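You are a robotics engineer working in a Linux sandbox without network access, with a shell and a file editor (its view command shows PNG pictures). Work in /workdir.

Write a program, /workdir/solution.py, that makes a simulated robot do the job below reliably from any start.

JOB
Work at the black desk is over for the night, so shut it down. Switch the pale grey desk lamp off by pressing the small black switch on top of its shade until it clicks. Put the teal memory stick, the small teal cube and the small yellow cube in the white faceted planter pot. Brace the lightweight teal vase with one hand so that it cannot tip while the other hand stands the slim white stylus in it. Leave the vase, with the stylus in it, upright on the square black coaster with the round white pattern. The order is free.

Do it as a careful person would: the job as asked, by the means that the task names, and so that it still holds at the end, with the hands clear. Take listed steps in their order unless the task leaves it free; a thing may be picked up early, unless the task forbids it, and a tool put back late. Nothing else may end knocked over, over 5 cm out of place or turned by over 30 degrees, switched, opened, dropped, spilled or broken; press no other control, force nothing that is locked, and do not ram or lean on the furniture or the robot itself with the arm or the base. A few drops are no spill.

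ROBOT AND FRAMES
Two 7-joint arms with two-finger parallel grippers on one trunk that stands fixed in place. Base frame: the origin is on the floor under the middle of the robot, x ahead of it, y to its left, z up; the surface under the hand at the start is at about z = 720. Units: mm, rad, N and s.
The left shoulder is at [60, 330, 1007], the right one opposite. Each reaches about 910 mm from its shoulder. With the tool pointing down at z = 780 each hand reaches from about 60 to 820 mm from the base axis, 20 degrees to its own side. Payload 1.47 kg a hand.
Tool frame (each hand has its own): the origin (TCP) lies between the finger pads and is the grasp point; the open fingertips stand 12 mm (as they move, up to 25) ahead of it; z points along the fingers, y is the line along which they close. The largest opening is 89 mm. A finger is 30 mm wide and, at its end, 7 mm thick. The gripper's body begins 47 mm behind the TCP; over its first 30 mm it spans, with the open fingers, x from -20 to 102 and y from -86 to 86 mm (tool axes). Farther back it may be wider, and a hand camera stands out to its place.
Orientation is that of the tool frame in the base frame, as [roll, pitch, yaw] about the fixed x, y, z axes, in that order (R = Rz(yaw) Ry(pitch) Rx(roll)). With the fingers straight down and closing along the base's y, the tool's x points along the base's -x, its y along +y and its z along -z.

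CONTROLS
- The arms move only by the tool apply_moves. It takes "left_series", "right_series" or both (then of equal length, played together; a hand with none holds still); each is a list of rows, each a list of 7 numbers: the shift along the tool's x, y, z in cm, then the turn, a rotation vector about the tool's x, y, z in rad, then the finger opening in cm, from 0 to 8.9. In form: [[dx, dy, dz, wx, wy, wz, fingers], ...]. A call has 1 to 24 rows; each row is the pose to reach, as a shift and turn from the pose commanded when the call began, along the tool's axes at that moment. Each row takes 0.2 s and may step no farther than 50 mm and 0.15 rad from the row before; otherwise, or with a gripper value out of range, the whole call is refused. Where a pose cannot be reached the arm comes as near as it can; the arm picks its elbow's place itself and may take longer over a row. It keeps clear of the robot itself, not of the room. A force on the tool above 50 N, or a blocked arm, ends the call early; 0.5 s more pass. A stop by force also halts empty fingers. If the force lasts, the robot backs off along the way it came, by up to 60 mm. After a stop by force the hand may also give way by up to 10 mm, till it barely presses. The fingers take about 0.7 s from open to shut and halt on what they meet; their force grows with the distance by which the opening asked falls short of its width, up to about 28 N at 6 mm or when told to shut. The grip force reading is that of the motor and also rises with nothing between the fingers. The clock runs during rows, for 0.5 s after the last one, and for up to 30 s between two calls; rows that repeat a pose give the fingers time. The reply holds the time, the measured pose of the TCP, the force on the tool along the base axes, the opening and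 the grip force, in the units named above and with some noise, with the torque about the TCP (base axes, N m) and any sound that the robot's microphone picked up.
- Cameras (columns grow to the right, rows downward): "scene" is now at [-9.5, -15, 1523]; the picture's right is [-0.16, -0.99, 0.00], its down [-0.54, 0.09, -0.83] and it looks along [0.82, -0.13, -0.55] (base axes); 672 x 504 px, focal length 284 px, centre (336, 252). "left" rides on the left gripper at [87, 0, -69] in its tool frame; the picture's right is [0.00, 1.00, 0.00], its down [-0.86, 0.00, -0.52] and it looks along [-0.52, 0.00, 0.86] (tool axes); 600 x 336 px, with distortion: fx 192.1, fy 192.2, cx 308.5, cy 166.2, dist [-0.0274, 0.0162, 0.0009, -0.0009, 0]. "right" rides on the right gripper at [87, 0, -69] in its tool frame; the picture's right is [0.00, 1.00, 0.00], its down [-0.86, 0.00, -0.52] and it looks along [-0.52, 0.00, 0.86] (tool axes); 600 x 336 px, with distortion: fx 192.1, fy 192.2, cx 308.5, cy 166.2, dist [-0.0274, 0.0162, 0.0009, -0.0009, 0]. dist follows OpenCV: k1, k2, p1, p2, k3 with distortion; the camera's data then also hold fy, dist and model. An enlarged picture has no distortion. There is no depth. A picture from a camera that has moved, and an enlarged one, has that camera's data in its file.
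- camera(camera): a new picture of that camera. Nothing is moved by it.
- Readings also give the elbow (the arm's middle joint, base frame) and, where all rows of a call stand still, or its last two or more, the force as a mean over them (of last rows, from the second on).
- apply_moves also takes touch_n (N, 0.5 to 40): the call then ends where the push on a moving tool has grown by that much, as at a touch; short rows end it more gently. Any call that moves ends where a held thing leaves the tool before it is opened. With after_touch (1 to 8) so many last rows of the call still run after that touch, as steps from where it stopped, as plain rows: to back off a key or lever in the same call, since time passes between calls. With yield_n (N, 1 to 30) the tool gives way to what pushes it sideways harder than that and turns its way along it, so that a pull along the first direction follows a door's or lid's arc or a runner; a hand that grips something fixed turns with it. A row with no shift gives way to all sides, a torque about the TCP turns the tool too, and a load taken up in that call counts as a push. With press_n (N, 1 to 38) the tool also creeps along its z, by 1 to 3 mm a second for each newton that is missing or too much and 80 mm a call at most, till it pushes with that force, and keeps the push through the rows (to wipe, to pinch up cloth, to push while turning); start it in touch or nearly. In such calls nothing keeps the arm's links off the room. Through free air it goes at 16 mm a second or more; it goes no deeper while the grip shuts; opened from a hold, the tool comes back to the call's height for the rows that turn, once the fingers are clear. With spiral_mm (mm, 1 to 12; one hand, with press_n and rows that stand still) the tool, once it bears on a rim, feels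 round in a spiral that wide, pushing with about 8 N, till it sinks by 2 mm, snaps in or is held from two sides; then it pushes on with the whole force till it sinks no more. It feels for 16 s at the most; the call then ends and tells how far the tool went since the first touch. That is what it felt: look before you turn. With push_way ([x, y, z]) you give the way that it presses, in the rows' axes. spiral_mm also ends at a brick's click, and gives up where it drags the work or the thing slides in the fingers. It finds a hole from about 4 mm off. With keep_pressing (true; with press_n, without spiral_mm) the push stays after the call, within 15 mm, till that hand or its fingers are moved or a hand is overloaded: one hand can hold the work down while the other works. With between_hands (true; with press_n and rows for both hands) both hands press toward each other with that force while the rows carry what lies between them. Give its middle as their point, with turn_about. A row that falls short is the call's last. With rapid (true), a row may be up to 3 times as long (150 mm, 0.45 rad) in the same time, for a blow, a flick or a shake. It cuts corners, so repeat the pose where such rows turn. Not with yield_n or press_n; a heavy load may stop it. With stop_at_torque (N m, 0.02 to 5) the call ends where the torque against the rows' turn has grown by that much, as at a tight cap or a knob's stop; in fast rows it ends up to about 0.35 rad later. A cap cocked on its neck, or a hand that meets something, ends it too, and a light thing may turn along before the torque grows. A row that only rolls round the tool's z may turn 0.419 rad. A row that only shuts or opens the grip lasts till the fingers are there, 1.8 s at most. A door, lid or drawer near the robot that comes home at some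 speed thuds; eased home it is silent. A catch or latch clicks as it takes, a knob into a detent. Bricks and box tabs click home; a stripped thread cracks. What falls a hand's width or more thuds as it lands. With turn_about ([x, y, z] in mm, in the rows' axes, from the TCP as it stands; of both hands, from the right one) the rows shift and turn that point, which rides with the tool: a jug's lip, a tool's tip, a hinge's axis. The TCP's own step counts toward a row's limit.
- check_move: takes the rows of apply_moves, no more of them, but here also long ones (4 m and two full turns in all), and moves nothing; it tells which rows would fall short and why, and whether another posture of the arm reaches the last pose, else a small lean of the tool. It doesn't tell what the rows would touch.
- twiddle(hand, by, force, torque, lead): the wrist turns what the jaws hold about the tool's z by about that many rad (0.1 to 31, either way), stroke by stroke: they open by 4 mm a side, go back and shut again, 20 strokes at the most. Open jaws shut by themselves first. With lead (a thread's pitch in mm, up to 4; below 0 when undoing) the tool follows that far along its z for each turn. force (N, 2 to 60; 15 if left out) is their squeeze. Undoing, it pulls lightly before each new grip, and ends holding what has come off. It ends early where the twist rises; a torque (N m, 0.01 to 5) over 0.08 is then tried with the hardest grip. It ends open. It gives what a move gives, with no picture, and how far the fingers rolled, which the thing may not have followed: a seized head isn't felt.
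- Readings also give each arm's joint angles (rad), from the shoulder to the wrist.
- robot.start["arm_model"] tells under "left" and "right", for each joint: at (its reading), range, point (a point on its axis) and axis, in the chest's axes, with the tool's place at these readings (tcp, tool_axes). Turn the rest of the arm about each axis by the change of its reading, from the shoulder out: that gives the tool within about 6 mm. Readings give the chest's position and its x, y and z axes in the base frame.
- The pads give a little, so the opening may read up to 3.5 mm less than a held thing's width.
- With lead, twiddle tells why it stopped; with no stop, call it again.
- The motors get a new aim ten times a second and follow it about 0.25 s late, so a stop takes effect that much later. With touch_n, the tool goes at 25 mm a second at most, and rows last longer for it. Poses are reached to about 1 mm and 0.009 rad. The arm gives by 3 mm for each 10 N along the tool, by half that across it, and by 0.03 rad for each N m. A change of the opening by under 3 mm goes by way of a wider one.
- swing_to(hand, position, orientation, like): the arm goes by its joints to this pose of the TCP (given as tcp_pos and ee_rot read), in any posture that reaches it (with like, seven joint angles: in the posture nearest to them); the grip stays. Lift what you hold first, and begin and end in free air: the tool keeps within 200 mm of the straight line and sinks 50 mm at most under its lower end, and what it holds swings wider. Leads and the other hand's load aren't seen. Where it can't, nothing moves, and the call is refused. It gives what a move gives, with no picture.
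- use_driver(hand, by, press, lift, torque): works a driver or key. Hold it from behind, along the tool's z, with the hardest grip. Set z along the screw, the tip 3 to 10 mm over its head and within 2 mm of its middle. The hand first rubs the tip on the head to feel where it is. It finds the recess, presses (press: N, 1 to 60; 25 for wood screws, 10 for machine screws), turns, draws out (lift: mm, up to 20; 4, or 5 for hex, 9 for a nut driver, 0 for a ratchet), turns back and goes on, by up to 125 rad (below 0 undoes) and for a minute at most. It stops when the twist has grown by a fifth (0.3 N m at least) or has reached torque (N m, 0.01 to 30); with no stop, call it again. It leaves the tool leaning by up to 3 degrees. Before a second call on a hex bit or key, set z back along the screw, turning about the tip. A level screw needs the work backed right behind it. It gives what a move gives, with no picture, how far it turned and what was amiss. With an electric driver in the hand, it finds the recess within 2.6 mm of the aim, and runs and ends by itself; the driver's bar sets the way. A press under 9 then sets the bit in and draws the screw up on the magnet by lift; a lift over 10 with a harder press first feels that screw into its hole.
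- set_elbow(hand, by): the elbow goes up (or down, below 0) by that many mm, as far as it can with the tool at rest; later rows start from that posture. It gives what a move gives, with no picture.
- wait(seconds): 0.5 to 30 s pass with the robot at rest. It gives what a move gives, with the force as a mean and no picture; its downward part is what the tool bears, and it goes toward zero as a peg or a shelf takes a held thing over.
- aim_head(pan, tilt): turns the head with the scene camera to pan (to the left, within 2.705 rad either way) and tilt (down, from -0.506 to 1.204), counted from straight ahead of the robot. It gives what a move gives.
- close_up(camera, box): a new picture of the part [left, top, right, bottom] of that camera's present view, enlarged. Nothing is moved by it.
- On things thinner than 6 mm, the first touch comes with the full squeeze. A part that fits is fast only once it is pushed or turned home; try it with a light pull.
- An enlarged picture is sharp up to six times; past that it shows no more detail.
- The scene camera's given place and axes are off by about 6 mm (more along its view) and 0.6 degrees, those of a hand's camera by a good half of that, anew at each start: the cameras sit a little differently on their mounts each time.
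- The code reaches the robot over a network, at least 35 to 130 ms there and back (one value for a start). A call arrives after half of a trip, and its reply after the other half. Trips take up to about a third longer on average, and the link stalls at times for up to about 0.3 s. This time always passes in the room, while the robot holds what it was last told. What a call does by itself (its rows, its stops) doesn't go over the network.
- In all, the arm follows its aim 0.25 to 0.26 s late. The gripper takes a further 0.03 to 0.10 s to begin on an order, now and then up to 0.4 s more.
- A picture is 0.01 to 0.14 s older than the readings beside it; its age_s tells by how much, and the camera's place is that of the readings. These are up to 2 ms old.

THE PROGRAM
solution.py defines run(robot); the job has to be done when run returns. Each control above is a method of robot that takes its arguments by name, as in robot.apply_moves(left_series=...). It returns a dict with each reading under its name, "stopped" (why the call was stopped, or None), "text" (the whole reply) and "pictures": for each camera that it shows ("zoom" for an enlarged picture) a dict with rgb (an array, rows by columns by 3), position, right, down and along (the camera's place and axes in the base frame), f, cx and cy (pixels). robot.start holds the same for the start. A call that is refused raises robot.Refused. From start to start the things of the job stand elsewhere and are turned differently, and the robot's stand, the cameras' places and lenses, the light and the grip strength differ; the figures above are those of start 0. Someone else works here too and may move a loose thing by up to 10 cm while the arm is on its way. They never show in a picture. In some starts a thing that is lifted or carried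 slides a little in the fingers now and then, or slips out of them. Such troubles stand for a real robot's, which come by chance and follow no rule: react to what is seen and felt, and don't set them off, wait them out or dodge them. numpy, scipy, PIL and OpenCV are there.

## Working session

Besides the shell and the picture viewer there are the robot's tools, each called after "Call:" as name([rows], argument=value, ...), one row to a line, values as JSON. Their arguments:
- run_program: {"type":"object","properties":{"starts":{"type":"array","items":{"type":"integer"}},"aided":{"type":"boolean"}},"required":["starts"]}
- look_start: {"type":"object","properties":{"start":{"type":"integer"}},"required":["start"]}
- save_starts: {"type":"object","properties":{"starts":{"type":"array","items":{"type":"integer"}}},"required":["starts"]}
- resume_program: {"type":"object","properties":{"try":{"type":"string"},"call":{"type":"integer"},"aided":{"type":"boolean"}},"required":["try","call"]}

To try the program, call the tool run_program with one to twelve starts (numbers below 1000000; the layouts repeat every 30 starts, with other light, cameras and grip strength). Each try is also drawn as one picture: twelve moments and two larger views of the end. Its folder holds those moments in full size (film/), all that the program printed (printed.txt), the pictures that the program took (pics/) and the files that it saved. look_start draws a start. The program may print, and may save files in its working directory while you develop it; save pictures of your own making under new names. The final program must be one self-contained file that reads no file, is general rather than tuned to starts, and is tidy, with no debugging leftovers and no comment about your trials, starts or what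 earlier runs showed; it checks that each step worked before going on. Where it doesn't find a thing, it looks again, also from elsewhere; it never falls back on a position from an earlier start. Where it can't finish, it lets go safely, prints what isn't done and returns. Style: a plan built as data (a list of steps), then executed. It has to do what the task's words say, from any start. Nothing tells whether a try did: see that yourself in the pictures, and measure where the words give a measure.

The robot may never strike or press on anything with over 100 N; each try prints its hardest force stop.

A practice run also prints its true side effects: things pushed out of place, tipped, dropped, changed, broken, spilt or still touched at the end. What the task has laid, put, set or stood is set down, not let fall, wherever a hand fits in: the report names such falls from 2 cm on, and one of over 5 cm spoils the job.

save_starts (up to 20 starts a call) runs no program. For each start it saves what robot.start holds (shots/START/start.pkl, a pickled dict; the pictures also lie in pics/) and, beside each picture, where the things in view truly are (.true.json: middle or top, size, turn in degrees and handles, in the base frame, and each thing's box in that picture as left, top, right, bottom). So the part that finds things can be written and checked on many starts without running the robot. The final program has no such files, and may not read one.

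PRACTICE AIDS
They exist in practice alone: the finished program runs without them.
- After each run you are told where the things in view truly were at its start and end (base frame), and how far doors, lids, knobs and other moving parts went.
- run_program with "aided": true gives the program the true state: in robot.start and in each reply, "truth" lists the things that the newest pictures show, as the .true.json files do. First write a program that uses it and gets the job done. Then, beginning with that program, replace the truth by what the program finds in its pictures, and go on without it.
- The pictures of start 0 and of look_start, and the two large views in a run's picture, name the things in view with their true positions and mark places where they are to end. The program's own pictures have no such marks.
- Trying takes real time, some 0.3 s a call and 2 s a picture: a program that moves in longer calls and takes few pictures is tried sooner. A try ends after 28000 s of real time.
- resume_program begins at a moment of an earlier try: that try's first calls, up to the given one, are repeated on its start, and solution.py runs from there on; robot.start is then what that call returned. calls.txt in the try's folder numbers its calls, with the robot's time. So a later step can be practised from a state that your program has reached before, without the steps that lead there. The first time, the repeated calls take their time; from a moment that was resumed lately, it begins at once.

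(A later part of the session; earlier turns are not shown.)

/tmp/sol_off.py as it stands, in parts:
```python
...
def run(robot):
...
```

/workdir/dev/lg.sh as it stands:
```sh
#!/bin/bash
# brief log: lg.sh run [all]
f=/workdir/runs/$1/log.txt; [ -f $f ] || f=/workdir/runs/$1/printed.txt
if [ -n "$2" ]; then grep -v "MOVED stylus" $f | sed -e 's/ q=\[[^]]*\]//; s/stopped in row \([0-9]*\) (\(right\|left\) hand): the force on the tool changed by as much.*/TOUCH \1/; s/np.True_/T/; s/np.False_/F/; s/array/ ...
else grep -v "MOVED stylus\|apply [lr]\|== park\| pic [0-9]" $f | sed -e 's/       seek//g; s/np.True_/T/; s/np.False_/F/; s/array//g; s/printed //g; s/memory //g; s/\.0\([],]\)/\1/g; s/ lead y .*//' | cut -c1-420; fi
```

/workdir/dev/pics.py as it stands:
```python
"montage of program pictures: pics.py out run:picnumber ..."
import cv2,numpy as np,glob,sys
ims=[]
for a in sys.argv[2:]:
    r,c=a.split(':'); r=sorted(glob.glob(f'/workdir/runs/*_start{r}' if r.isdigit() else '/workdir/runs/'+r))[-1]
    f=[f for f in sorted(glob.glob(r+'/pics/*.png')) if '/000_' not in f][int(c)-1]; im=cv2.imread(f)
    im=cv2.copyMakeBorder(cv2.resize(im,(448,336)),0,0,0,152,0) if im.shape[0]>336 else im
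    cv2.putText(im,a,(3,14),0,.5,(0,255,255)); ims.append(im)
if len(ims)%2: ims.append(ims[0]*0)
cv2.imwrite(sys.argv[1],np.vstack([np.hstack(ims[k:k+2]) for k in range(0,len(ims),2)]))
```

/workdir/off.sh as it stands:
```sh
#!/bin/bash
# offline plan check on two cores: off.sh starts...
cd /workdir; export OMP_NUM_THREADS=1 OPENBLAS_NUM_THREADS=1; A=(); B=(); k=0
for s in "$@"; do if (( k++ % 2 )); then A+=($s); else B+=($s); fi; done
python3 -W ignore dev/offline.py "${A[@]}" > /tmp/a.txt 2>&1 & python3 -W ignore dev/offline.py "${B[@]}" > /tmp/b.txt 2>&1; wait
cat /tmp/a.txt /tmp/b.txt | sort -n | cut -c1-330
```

```bash
cd /workdir; grep -n "TIGHT" -B1 /tmp/off29.txt | cut -c1-150 | head; dev/lg.sh 013_start77 all 260 | sed -n '/== stand_stylus/,$p' | grep -v "pic [0-9]*$" | head -150
```

```text
3-== switch_lamp_off
4:   TIGHT right -18 [ 186. -710. 1230.]
5-  [1] t=0.7 (0+0s) apply r1 [185.8, -710.2, 1229.5] F=[-0.8, -0.8, -0.1] w=40.0 q=[-0.9, -0.1, -0.3, 1.4, -0.0, 1.9, 1.9]  
6:   TIGHT right 3 [ 232. -689. 1255.]
== stand_stylus
== carry_vase [ 440. -221.  720.]
  [67] t=173.1 (29+37s) apply r24 [444.2, -142.6, 865.1] F=[0.2, -0.8, -0.6] w=48.1  
  [68] t=173.9 (0+2s) apply r1 [431.3, -131.4, 837.3] F=[-0.3, -0.8, 0.3] w=48.1  
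  [69] t=175.1 (0+3s) apply r1 [430.9, -131.2, 836.7] F=[-0.08, 0.3, -0.38] w=88.9  
       seek planter 0.20       seek vase 0.96    >> glance vase [483.0, -176.0] 0 err [0.5, -0.1] -0
  [71] t=177.8 (1+5s) apply r6 [480.8, -175.9, 810.9] F=[0.0, -0.2, -0.4] w=88.9  
  [72] t=179.2 (0+2s) apply r4 [481.3, -172.7, 787.6] F=[-0.7, -0.4, -0.1] w=88.9  
  [73] t=180.8 (0+7s) apply r1 [481.2, -172.7, 787.6] F=[-0.26, -0.28, 0.31] w=82.6  
  [74] t=182.0 (0+4s) apply r3 [480.0, -175.1, 805.1] F=[0.2, -0.6, -0.6] w=82.6  
  [75] t=183.1 (0+2s) apply r2 [470.5, -184.4, 804.7] F=[-0.3, 0.3, -0.3] w=82.6  
  [76] t=184.7 (0+6s) apply r2 [454.8, -202.2, 805.4] F=[0.0, 0.4, -0.6] w=73.8  
Setback: the vase slides in the fingers.
== recover
== put_vase_aside
  [77] t=185.5 (0+3s) apply r1 [454.8, -202.2, 805.4] F=[0.26, 0.07, 0.25] w=73.8  
  [78] t=186.5 (0+3s) apply r13 [454.8, -202.2, 805.4] F=[0.0, -0.3, 0.6] w=73.8 TOUCH 2
  [79] t=187.5 (0+2s) apply r1 [454.8, -202.2, 805.4] F=[-0.08, 0.13, 0.24] w=88.6  
  [80] t=190.1 (0+4s) apply r10 [427.6, -144.8, 855.8] F=[-0.1, -0.1, 0.4] w=88.6  
== park left
== park right
  [81] t=191.4 (0+2s) apply r1 [427.5, -144.5, 855.8] F=[0.13, 0.04, -0.05] w=39.5  
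  [82] t=195.0 (3+7s) apply r8 [331.2, -330.5, 1050.4] F=[-0.3, 0.4, -0.4] w=39.5  
       seek vase 0.98       seek planter 0.94       seek coaster 0.88       seek stylus 0.99       seek yellow cube 0.30       seek teal cube 0.67       seek memory stick 0.97    >> survey vase [457.0, -202.0] 0 err [0.6, 1.5] -0; planter [439.0, -8.0] 15 err 
== stand_stylus
== pick stylus  
  [84] t=211.9 (13+37s) apply r24 [339.1, -55.2, 852.3] F=[0.0, -0.8, -0.7] w=26.4  
  [85] t=213.3 (0+4s) apply r4 [312.8, -14.7, 821.4] F=[0.0, 0.0, 0.1] w=26.4  
       seek vase 0.26       seek planter 0.85       seek stylus 1.00    >> glance stylus [338.0, -89.0] 109 err [1.0, -0.3] -1 lead y [2.0, 3.0, 2.0, 2.0, 3.0, 2.0, 2.0]
  [87] t=216.9 (7+6s) apply r4 [315.2, -24.3, 762.3] F=[0.2, 0.5, 0.1] w=26.4  
  [88] t=219.1 (0+6s) apply r7 [316.3, -25.4, 747.8] F=[0.2, -0.5, 1.2] w=26.4 TOUCH 7
  [89] t=219.8 (0+3s) apply r1 [316.5, -25.6, 748.9] F=[-1.5, -0.6, 0.2] w=26.4  
  [90] t=221.0 (0+5s) apply r1 [316.4, -25.7, 748.8] F=[-0.03, -0.02, -0.01] w=8.3  
  [91] t=222.4 (0+5s) apply r4 [315.7, -26.7, 783.2] F=[0.8, 0.4, 0.1] w=8.3  
  [92] t=229.3 (3+22s) apply r20 [432.8, -199.6, 1018.9] F=[-0.5, -0.2, -0.5] w=8.3  
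== brace_vase 
  [93] t=230.5 (0+6s) apply l1 [327.2, 330.2, 1229.4] F=[-0.12, 0.2, -0.03] w=39.7  
  [94] t=236.8 (2+20s) apply l21 [444.0, -127.1, 830.3] F=[-0.6, 0.2, -0.4] w=39.7  
  [95] t=237.9 (0+4s) apply l1 [443.1, -126.7, 830.3] F=[-0.03, -0.15, -0.07] w=89.0  
       seek planter 0.26       seek vase 0.97    >> glance vase [456.0, -203.0] 0 err [-0.4, 0.2] -0
  [97] t=241.0 (4+8s) apply l6 [456.0, -199.3, 810.7] F=[0.2, -0.4, -0.2] w=89.0  
  [98] t=242.6 (0+8s) apply l1 [455.8, -199.7, 810.8] F=[0.01, -0.22, -0.04] w=69.1  
== lower_stylus [-142.    0.   55.] [-1.  0.  0.]
    >> sight_stylus (([ 456. , -202.2,  840. ]), 'tip', ([-1.417e+02,  1.000e-01,  5.520e+01]), ([-1.417e+02,  1.000e-01,  5.520e+01]), 'down', ([-0.98,  0.  ,  0.21]), ([-0.98,  0.  ,  0.21]), 'middle', ([ 457.2, -199.9,  951.2]), [('printed vase', [456.0, -2
  [100] t=243.9 (0+7s) apply r2 [430.9, -201.1, 1004.1] F=[0.0, 0.8, -0.2] w=8.3  
  [101] t=246.9 (0+18s) apply r12 [433.7, -201.2, 969.9] F=[0.8, 0.1, 0.0] w=8.3  
  [102] t=251.1 (0+27s) apply r18 [431.7, -201.4, 885.0] F=[0.1, 0.0, 0.0] w=8.3  
  [103] t=253.7 (0+16s) apply r14 [432.2, -200.6, 874.2] F=[-1.3, -0.5, 0.6] w=8.3 TOUCH 10
  [104] t=254.6 (0+5s) apply r1 [432.2, -200.8, 874.2] F=[0.14, 0.08, 0.01] w=28.5  
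  [105] t=255.8 (0+7s) apply r3 [396.6, -201.0, 881.2] F=[0.6, -0.2, 0.8] w=28.5  
  [106] t=256.7 (0+6s) apply l1 [455.8, -199.7, 810.8] F=[0.07, 0.02, 0.02] w=88.7  
  [107] t=258.3 (0+3s) apply l5 [442.2, -127.3, 826.6] F=[-1.1, -0.5, -0.4] w=88.7  
    >> seen_in_vase (F, [('printed vase', [456.0, -203.0, 780.0], 0), ('stylus', [458.0, -197.0, 807.0], 90)])
Setback: the stylus is not to be seen in the vase.
== recover
  [109] t=259.7 (0+2s) apply r1 [396.5, -201.3, 881.1] F=[0.04, -0.24, 0.04] w=88.8  
  [110] t=260.9 (0+3s) apply r5 [366.7, -201.8, 894.1] F=[-0.5, -0.1, -0.1] w=88.8  ['right hand out of reach, approached as far as the arm can: row 3 (row 3: the arm would meet the robo']
  [111] t=261.7 (0+2s) apply l1 [442.4, -127.7, 826.7] F=[0.21, 0.13, 0.14] w=88.7  
  [112] t=263.3 (0+4s) apply l5 [431.3, -60.2, 855.5] F=[-0.4, 0.1, -0.5] w=88.7  
== park left
  [113] t=264.4 (0+2s) apply l1 [431.8, -60.1, 855.7] F=[-0.01, -0.23, -0.14] w=40.0  
  [114] t=268.7 (1+9s) apply l13 [330.0, 330.7, 1051.3] F=[-0.3, 0.0, 0.3] w=40.0  
== park right
  [115] t=269.9 (0+3s) apply r1 [367.2, -201.1, 894.4] F=[-0.14, -0.09, 0.1] w=40.0  
  [116] t=274.0 (1+9s) apply r13 [329.3, -331.2, 1049.3] F=[1.1, 0.2, 0.0] w=40.0  
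       seek vase 0.80       seek planter 0.94       seek coaster 0.89       seek stylus -0.14       seek yellow cube 0.30       seek teal cube 0.67       seek memory stick 0.97    >> seen_in_vase (T, [('printed vase', [456.0, -203.0, 780.0], 0), ('stylus', [45
    >> survey vase [457.0, -202.0] 0 err [0.7, 1.0] 0; planter [439.0, -8.0] 15 err [0.7, 0.2] -0; coaster [698.0, 8.0] 89 err [0.4, -0.4] -0; memory stick [442.0, -76.0] 10 err [3.0, -0.0] 0 stowed ['stylus', 'teal cube', 'yellow cube'] lead y [3.0, 3.0, 1.0,
== carry_vase [698.   8. 724.]
  [118] t=285.6 (9+22s) apply r11 [423.7, -145.8, 839.1] F=[0.5, 0.1, -0.6] w=40.0  
  [119] t=287.0 (0+4s) apply r1 [423.6, -146.0, 839.1] F=[0.26, -0.09, 0.06] w=88.8  
       seek planter 0.17       seek vase 0.79    >> glance vase [457.0, -203.0] 0 err [1.5, 0.1] 0
  [121] t=289.6 (1+6s) apply r6 [456.6, -199.8, 808.1] F=[0.1, -0.1, -0.2] w=88.8  
  [122] t=290.9 (0+3s) apply r4 [456.3, -199.8, 787.5] F=[0.4, -0.8, 0.1] w=88.8  
  [123] t=292.4 (0+6s) apply r1 [456.1, -199.4, 787.6] F=[-0.02, 0.13, 0.07] w=82.8  
  [124] t=293.5 (0+5s) apply r3 [456.1, -201.2, 804.9] F=[-1.5, 0.2, -0.3] w=82.8  
  [125] t=295.3 (0+6s) apply r6 [561.0, -148.1, 804.7] F=[0.6, 0.1, -0.6] w=82.8  
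  [126] t=296.7 (0+5s) apply r4 [615.6, -86.6, 807.1] F=[0.9, -0.3, -0.2] w=82.8  
       seek planter 0.10       seek coaster 0.58    >> glance coaster [700.0, 10.0] -1 err [1.5, 1.8] 0
  [128] t=299.4 (1+7s) apply r4 [670.7, -22.8, 810.4] F=[0.6, -0.8, -1.4] w=82.8  
  [129] t=300.4 (0+4s) apply r2 [694.6, 9.8, 807.4] F=[0.2, -0.5, -1.3] w=82.8  
  [130] t=303.4 (0+13s) apply r12 [696.2, 8.2, 791.6] F=[0.7, 0.3, 0.8] w=82.8 TOUCH 12
  [131] t=304.3 (0+6s) apply r1 [696.1, 8.2, 791.4] F=[-0.02, 0.05, 0.38] w=88.8  
  [132] t=306.9 (0+11s) apply r10 [635.1, -13.6, 841.8] F=[-0.6, -0.3, 0.3] w=88.8  
== park left
== park right
  [133] t=308.1 (0+7s) apply r1 [635.0, -13.9, 842.0] F=[0.14, -0.21, 0.08] w=39.7  
  [134] t=313.7 (2+15s) apply r19 [329.0, -329.2, 1051.5] F=[-0.2, 0.8, -0.5] w=39.7  
       seek vase 0.89       seek planter 0.94       seek coaster 0.23       seek stylus 0.17       seek yellow cube 0.29       seek teal cube 0.67       seek memory stick 0.97    >> seek_covered_coaster True
    >> survey vase [703.0, 10.0] 0 err [3.4, 0.6] 0; planter [439.0, -8.0] 15 err [0.5, 0.2] -0; memory stick [442.0, -76.0] 10 err [3.0, -0.0] 0; coaster [700.0, 10.0] -1 err [1.5, 1.8] 0 stowed ['stylus', 'teal cube', 'yellow cube'] lead y [3.0, 2.0, 1.0, 2.
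== stow memory stick
== pick memory stick  
== pick memory stick  
  [136] t=326.5 (11+19s) apply r10 [446.3, -101.1, 816.3] F=[-0.3, 0.2, -0.2] w=39.7  
       seek vase 0.16       seek planter 0.67       seek memory stick 0.97    >> glance memory stick [439.0, -76.0] 10 err [0.2, -0.0] -0 lead y [3.0, 2.0, 1.0, 2.0, 4.0, 2.0, 2.0]
  [138] t=329.9 (2+6s) apply r4 [441.1, -91.3, 761.0] F=[-0.9, 0.2, -0.4] w=71.0  
  [139] t=332.1 (0+3s) apply r8 [442.4, -85.6, 742.3] F=[0.1, 0.5, 0.5] w=71.0  
  [140] t=333.8 (0+7s) apply r1 [442.6, -85.9, 745.2] F=[-0.86, -1.12, 5.92] w=52.4  
  [141] t=335.1 (0+5s) apply r4 [439.0, -86.1, 776.2] F=[0.5, -1.0, -0.4] w=52.4  
== put_aside
  [142] t=339.0 (3+7s) apply r5 [331.5, -125.9, 791.1] F=[1.2, 0.2, 0.7] w=52.4  
  [143] t=340.0 (0+2s) apply r2 [333.0, -125.5, 769.9] F=[0.4, 0.4, -1.1] w=52.4  
  [144] t=343.0 (0+9s) apply r12 [331.3, -126.1, 745.4] F=[0.2, 0.0, -0.2] w=52.4 TOUCH 12
  [145] t=344.0 (0+3s) apply r1 [331.4, -125.9, 745.4] F=[-0.06, -0.07, -0.11] w=64.3  
  [146] t=345.4 (0+4s) apply r4 [326.4, -138.7, 803.3] F=[1.0, 0.1, 0.7] w=64.3  
== pick memory stick  
  [147] t=350.1 (2+8s) apply r13 [335.5, -114.5, 820.4] F=[-1.3, -0.2, -0.6] w=35.7  
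       seek vase 0.00       seek planter 0.74       seek memory stick 0.95    >> glance memory stick [335.0, -117.0] 159 err [1.5, -0.7] -1 lead y [3.0, 2.0, 1.0, 2.0, 4.0, 2.0, 2.0]
  [149] t=352.9 (1+5s) apply r4 [334.8, -116.8, 762.7] F=[1.0, 0.3, 0.5] w=35.7  
  [150] t=355.4 (0+5s) apply r8 [337.4, -116.8, 744.8] F=[0.5, -0.7, 0.4] w=35.7 TOUCH 8
  [151] t=356.2 (0+2s) apply r1 [337.3, -116.9, 745.7] F=[0.1, 0.9, 0.4] w=35.7  
  [152] t=357.3 (0+3s) apply r1 [337.2, -116.9, 745.6] F=[0.33, -0.1, 0.12] w=18.1  
  [153] t=358.7 (0+3s) apply r4 [335.1, -116.1, 780.4] F=[-0.7, -0.2, -0.1] w=18.1  
  [154] t=362.6 (2+9s) apply r9 [433.3, 19.3, 846.4] F=[-0.2, 0.4, 0.3] w=18.1  
       seek vase 0.23       seek planter 0.81    >> glance planter [438.0, -9.0] 16 err [0.2, -1.5] -0
  [156] t=364.7 (1+5s) apply r3 [438.2, -11.2, 833.3] F=[-0.3, 0.3, -1.3] w=18.1  
  [157] t=368.6 (0+9s) apply r24 [439.3, -11.1, 793.5] F=[-0.8, 0.3, 0.9] w=18.1 TOUCH 17
  [158] t=369.6 (0+4s) apply r1 [438.8, -11.4, 793.3] F=[0.1, 0.11, 0.32] w=24.9  
  [159] t=371.5 (0+5s) apply r7 [433.0, 18.4, 846.1] F=[-0.6, -0.4, -0.4] w=24.9  
    >> seen_in_planter (T, [('memory stick', [438.0, -8.0, 772.0], 0), ('printed planter', [438.0, -8.0, 752.0], 0)])
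== park left
== park right
  [161] t=375.6 (1+8s) apply r11 [329.4, -330.2, 1049.5] F=[-0.4, 0.2, 0.1] w=24.9  
       seek vase 0.90       seek planter 0.95       seek coaster 0.22       seek stylus 0.20       seek yellow cube 0.29       seek teal cube 0.44       seek memory stick 0.42    >> seek_covered_coaster True
    >> survey vase [703.0, 10.0] 0 err [3.4, 0.6] 0; planter [438.0, -8.0] 15 err [0.4, 0.0] 0; coaster [700.0, 10.0] -1 err [1.5, 1.8] 0 stowed ['memory stick', 'stylus', 'teal cube', 'yellow cube'] lead y [2.0, 4.0, 2.0, 2.0, 4.0, 2.0, 2.0]
The desk is shut down.
```

```bash
cd /workdir; (SOL=/tmp/sol_off.py ./off.sh 0 1 2 5 6 7 9 10 11 12 13 15 16 17 19 20 21 22 23 24 25 26 27 28 > /tmp/all.txt 2>&1 &) ; python3 - <<'E'
import json,glob,subprocess
a=[]
for r in ('77','62','83','89'):
    n=[json.loads(l) for l in open(f'/workdir/runs/013_start{r}/state.jsonl')]
    a+=[f"{r}:{[x['pic'] for x in n if x['what'][0]==k][0]}" for k in ('sight_stylus','seen_in_vase')]
subprocess.run(['python3','dev/pics.py','/tmp/m.png',*a])
E
```

```text
(no output)
```

View /tmp/m.png

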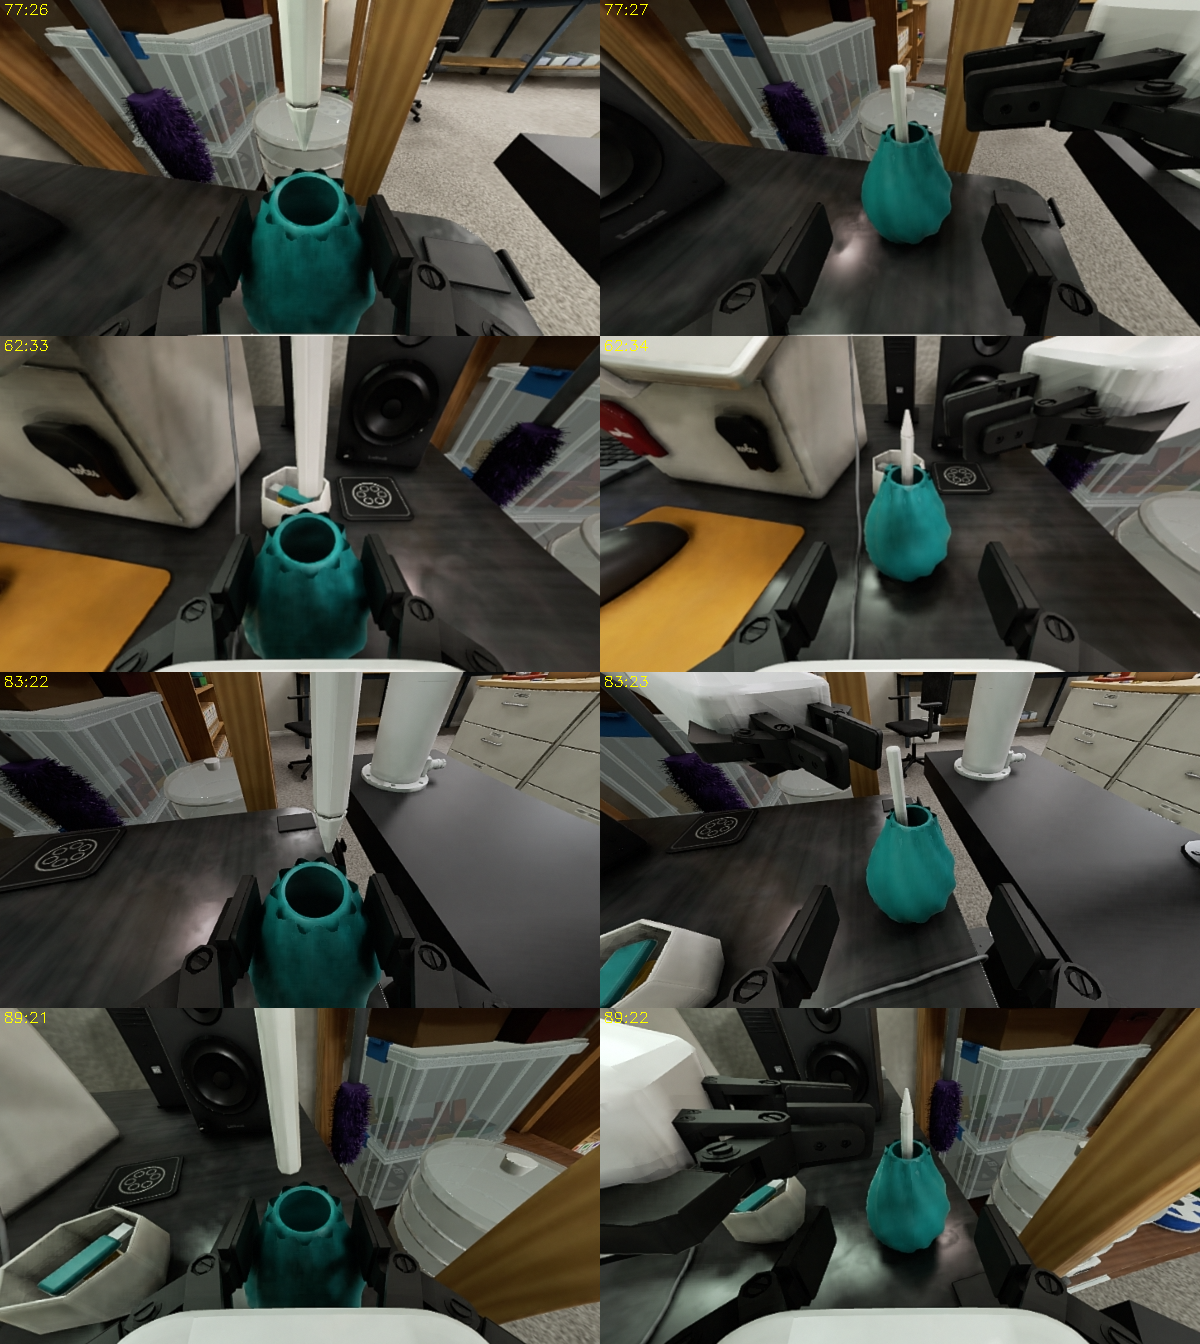

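```bash
cd /workdir; sleep 560; cat /tmp/a.txt /tmp/b.txt | sort -n | cut -c1-300
```

```text
0 ok sim 173 cpu 38 calls 115 swings 0 {'drag': 0.0, 'gap': 21.5, 'lead': 4.9, 'strain': 0.0} short 0 ['[ 475. -110.  720.]'] []
1 ok sim 202 cpu 49 calls 127 swings 1 {'drag': 0.0, 'gap': -4.3, 'lead': 6.0, 'strain': 0.3} short 0 ['', '[ 320. -235.  720.]'] []
2 ok sim 153 cpu 40 calls 100 swings 0 {'drag': 10.1, 'gap': 13.3, 'lead': 3.2, 'strain': 0.3} short 0 [] []
5 ok sim 189 cpu 48 calls 115 swings 0 {'drag': 0.0, 'gap': 13.2, 'lead': 10.0, 'strain': 0.2} short 0 ['[ 370. -110.  720.]'] []
6 ok sim 180 cpu 53 calls 115 swings 0 {'drag': 0.0, 'gap': 18.1, 'lead': 9.8, 'strain': 0.2} short 0 ['[475. -10. 720.]'] []
7 ok sim 196 cpu 55 calls 127 swings 2 {'drag': 0.0, 'gap': -5.0, 'lead': 14.1, 'strain': 0.3} short 0 ['[335. -10. 720.]', ''] []
9 ok sim 185 cpu 46 calls 120 swings 3 {'drag': 0.0, 'gap': 23.5, 'lead': 16.8, 'strain': 0.2} short 0 ['[320. -60. 720.]'] []
10 ok sim 156 cpu 48 calls 105 swings 3 {'drag': 0.0, 'gap': 2.5, 'lead': 24.1, 'strain': 0.2} short 0 [] []
11 ok sim 180 cpu 45 calls 116 swings 0 {'drag': 0.0, 'gap': 10.9, 'lead': 6.2, 'strain': 0.1} short 0 ['[ 440. -110.  720.]'] []
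12 ok sim 174 cpu 39 calls 114 swings 0 {'drag': 3.2, 'gap': 15.6, 'lead': 1.5, 'strain': 0.0} short 0 ['[370. -10. 720.]'] []
13 ok sim 179 cpu 36 calls 116 swings 0 {'drag': 7.3, 'gap': 7.9, 'lead': -1.2, 'strain': 0.1} short 0 ['[390. -10. 720.]'] []
15 ok sim 177 cpu 39 calls 116 swings 0 {'drag': 0.0, 'gap': 13.8, 'lead': 15.1, 'strain': 0.2} short 0 ['[335. -60. 720.]'] []
16 ok sim 187 cpu 43 calls 115 swings 1 {'drag': 0.0, 'gap': 18.6, 'lead': 7.0, 'strain': 0.1} short 0 ['[370. -60. 720.]'] []
17 ok sim 202 cpu 44 calls 127 swings 0 {'drag': 12.7, 'gap': -4.3, 'lead': -10.5, 'strain': 0.4} short 0 ['', '[ 405. -220.  720.]'] []
19 ok sim 186 cpu 50 calls 118 swings 2 {'drag': 17.2, 'gap': 16.9, 'lead': -14.8, 'strain': 0.9} short 0 ['[ 405. -220.  720.]'] []
20 ok sim 202 cpu 56 calls 126 swings 0 {'drag': 15.9, 'gap': 14.1, 'lead': -1.9, 'strain': 0.2} short 0 ['', '[ 390. -270.  720.]'] []
21 ok sim 186 cpu 44 calls 115 swings 0 {'drag': 0.0, 'gap': 21.5, 'lead': 26.4, 'strain': 0.5} short 0 ['[ 405. -110.  720.]'] []
22 ok sim 180 cpu 42 calls 113 swings 0 {'drag': 0.0, 'gap': 12.9, 'lead': 4.4, 'strain': 0.3} short 0 ['[ 285. -335.  720.]'] []
23 ok sim 197 cpu 48 calls 119 swings 0 {'drag': 21.4, 'gap': 10.1, 'lead': -12.4, 'strain': 0.3} short 0 ['[320. -10. 720.]'] []
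24 ok sim 183 cpu 48 calls 119 swings 3 {'drag': 0.0, 'gap': 15.8, 'lead': 4.2, 'strain': 0.0} short 0 ['[ 405. -270.  720.]'] []
25 ok sim 183 cpu 42 calls 116 swings 1 {'drag': 0.0, 'gap': 21.5, 'lead': 9.5, 'strain': 0.6} short 0 ['[425. -60. 720.]'] []
26 ok sim 173 cpu 61 calls 113 swings 1 {'drag': 0.5, 'gap': 9.5, 'lead': 1.6, 'strain': 0.1} short 0 ['[ 355. -110.  720.]'] []
27 ok sim 191 cpu 53 calls 118 swings 0 {'drag': 0.0, 'gap': 8.6, 'lead': 15.7, 'strain': 0.1} short 0 ['[285. -10. 720.]'] []
```

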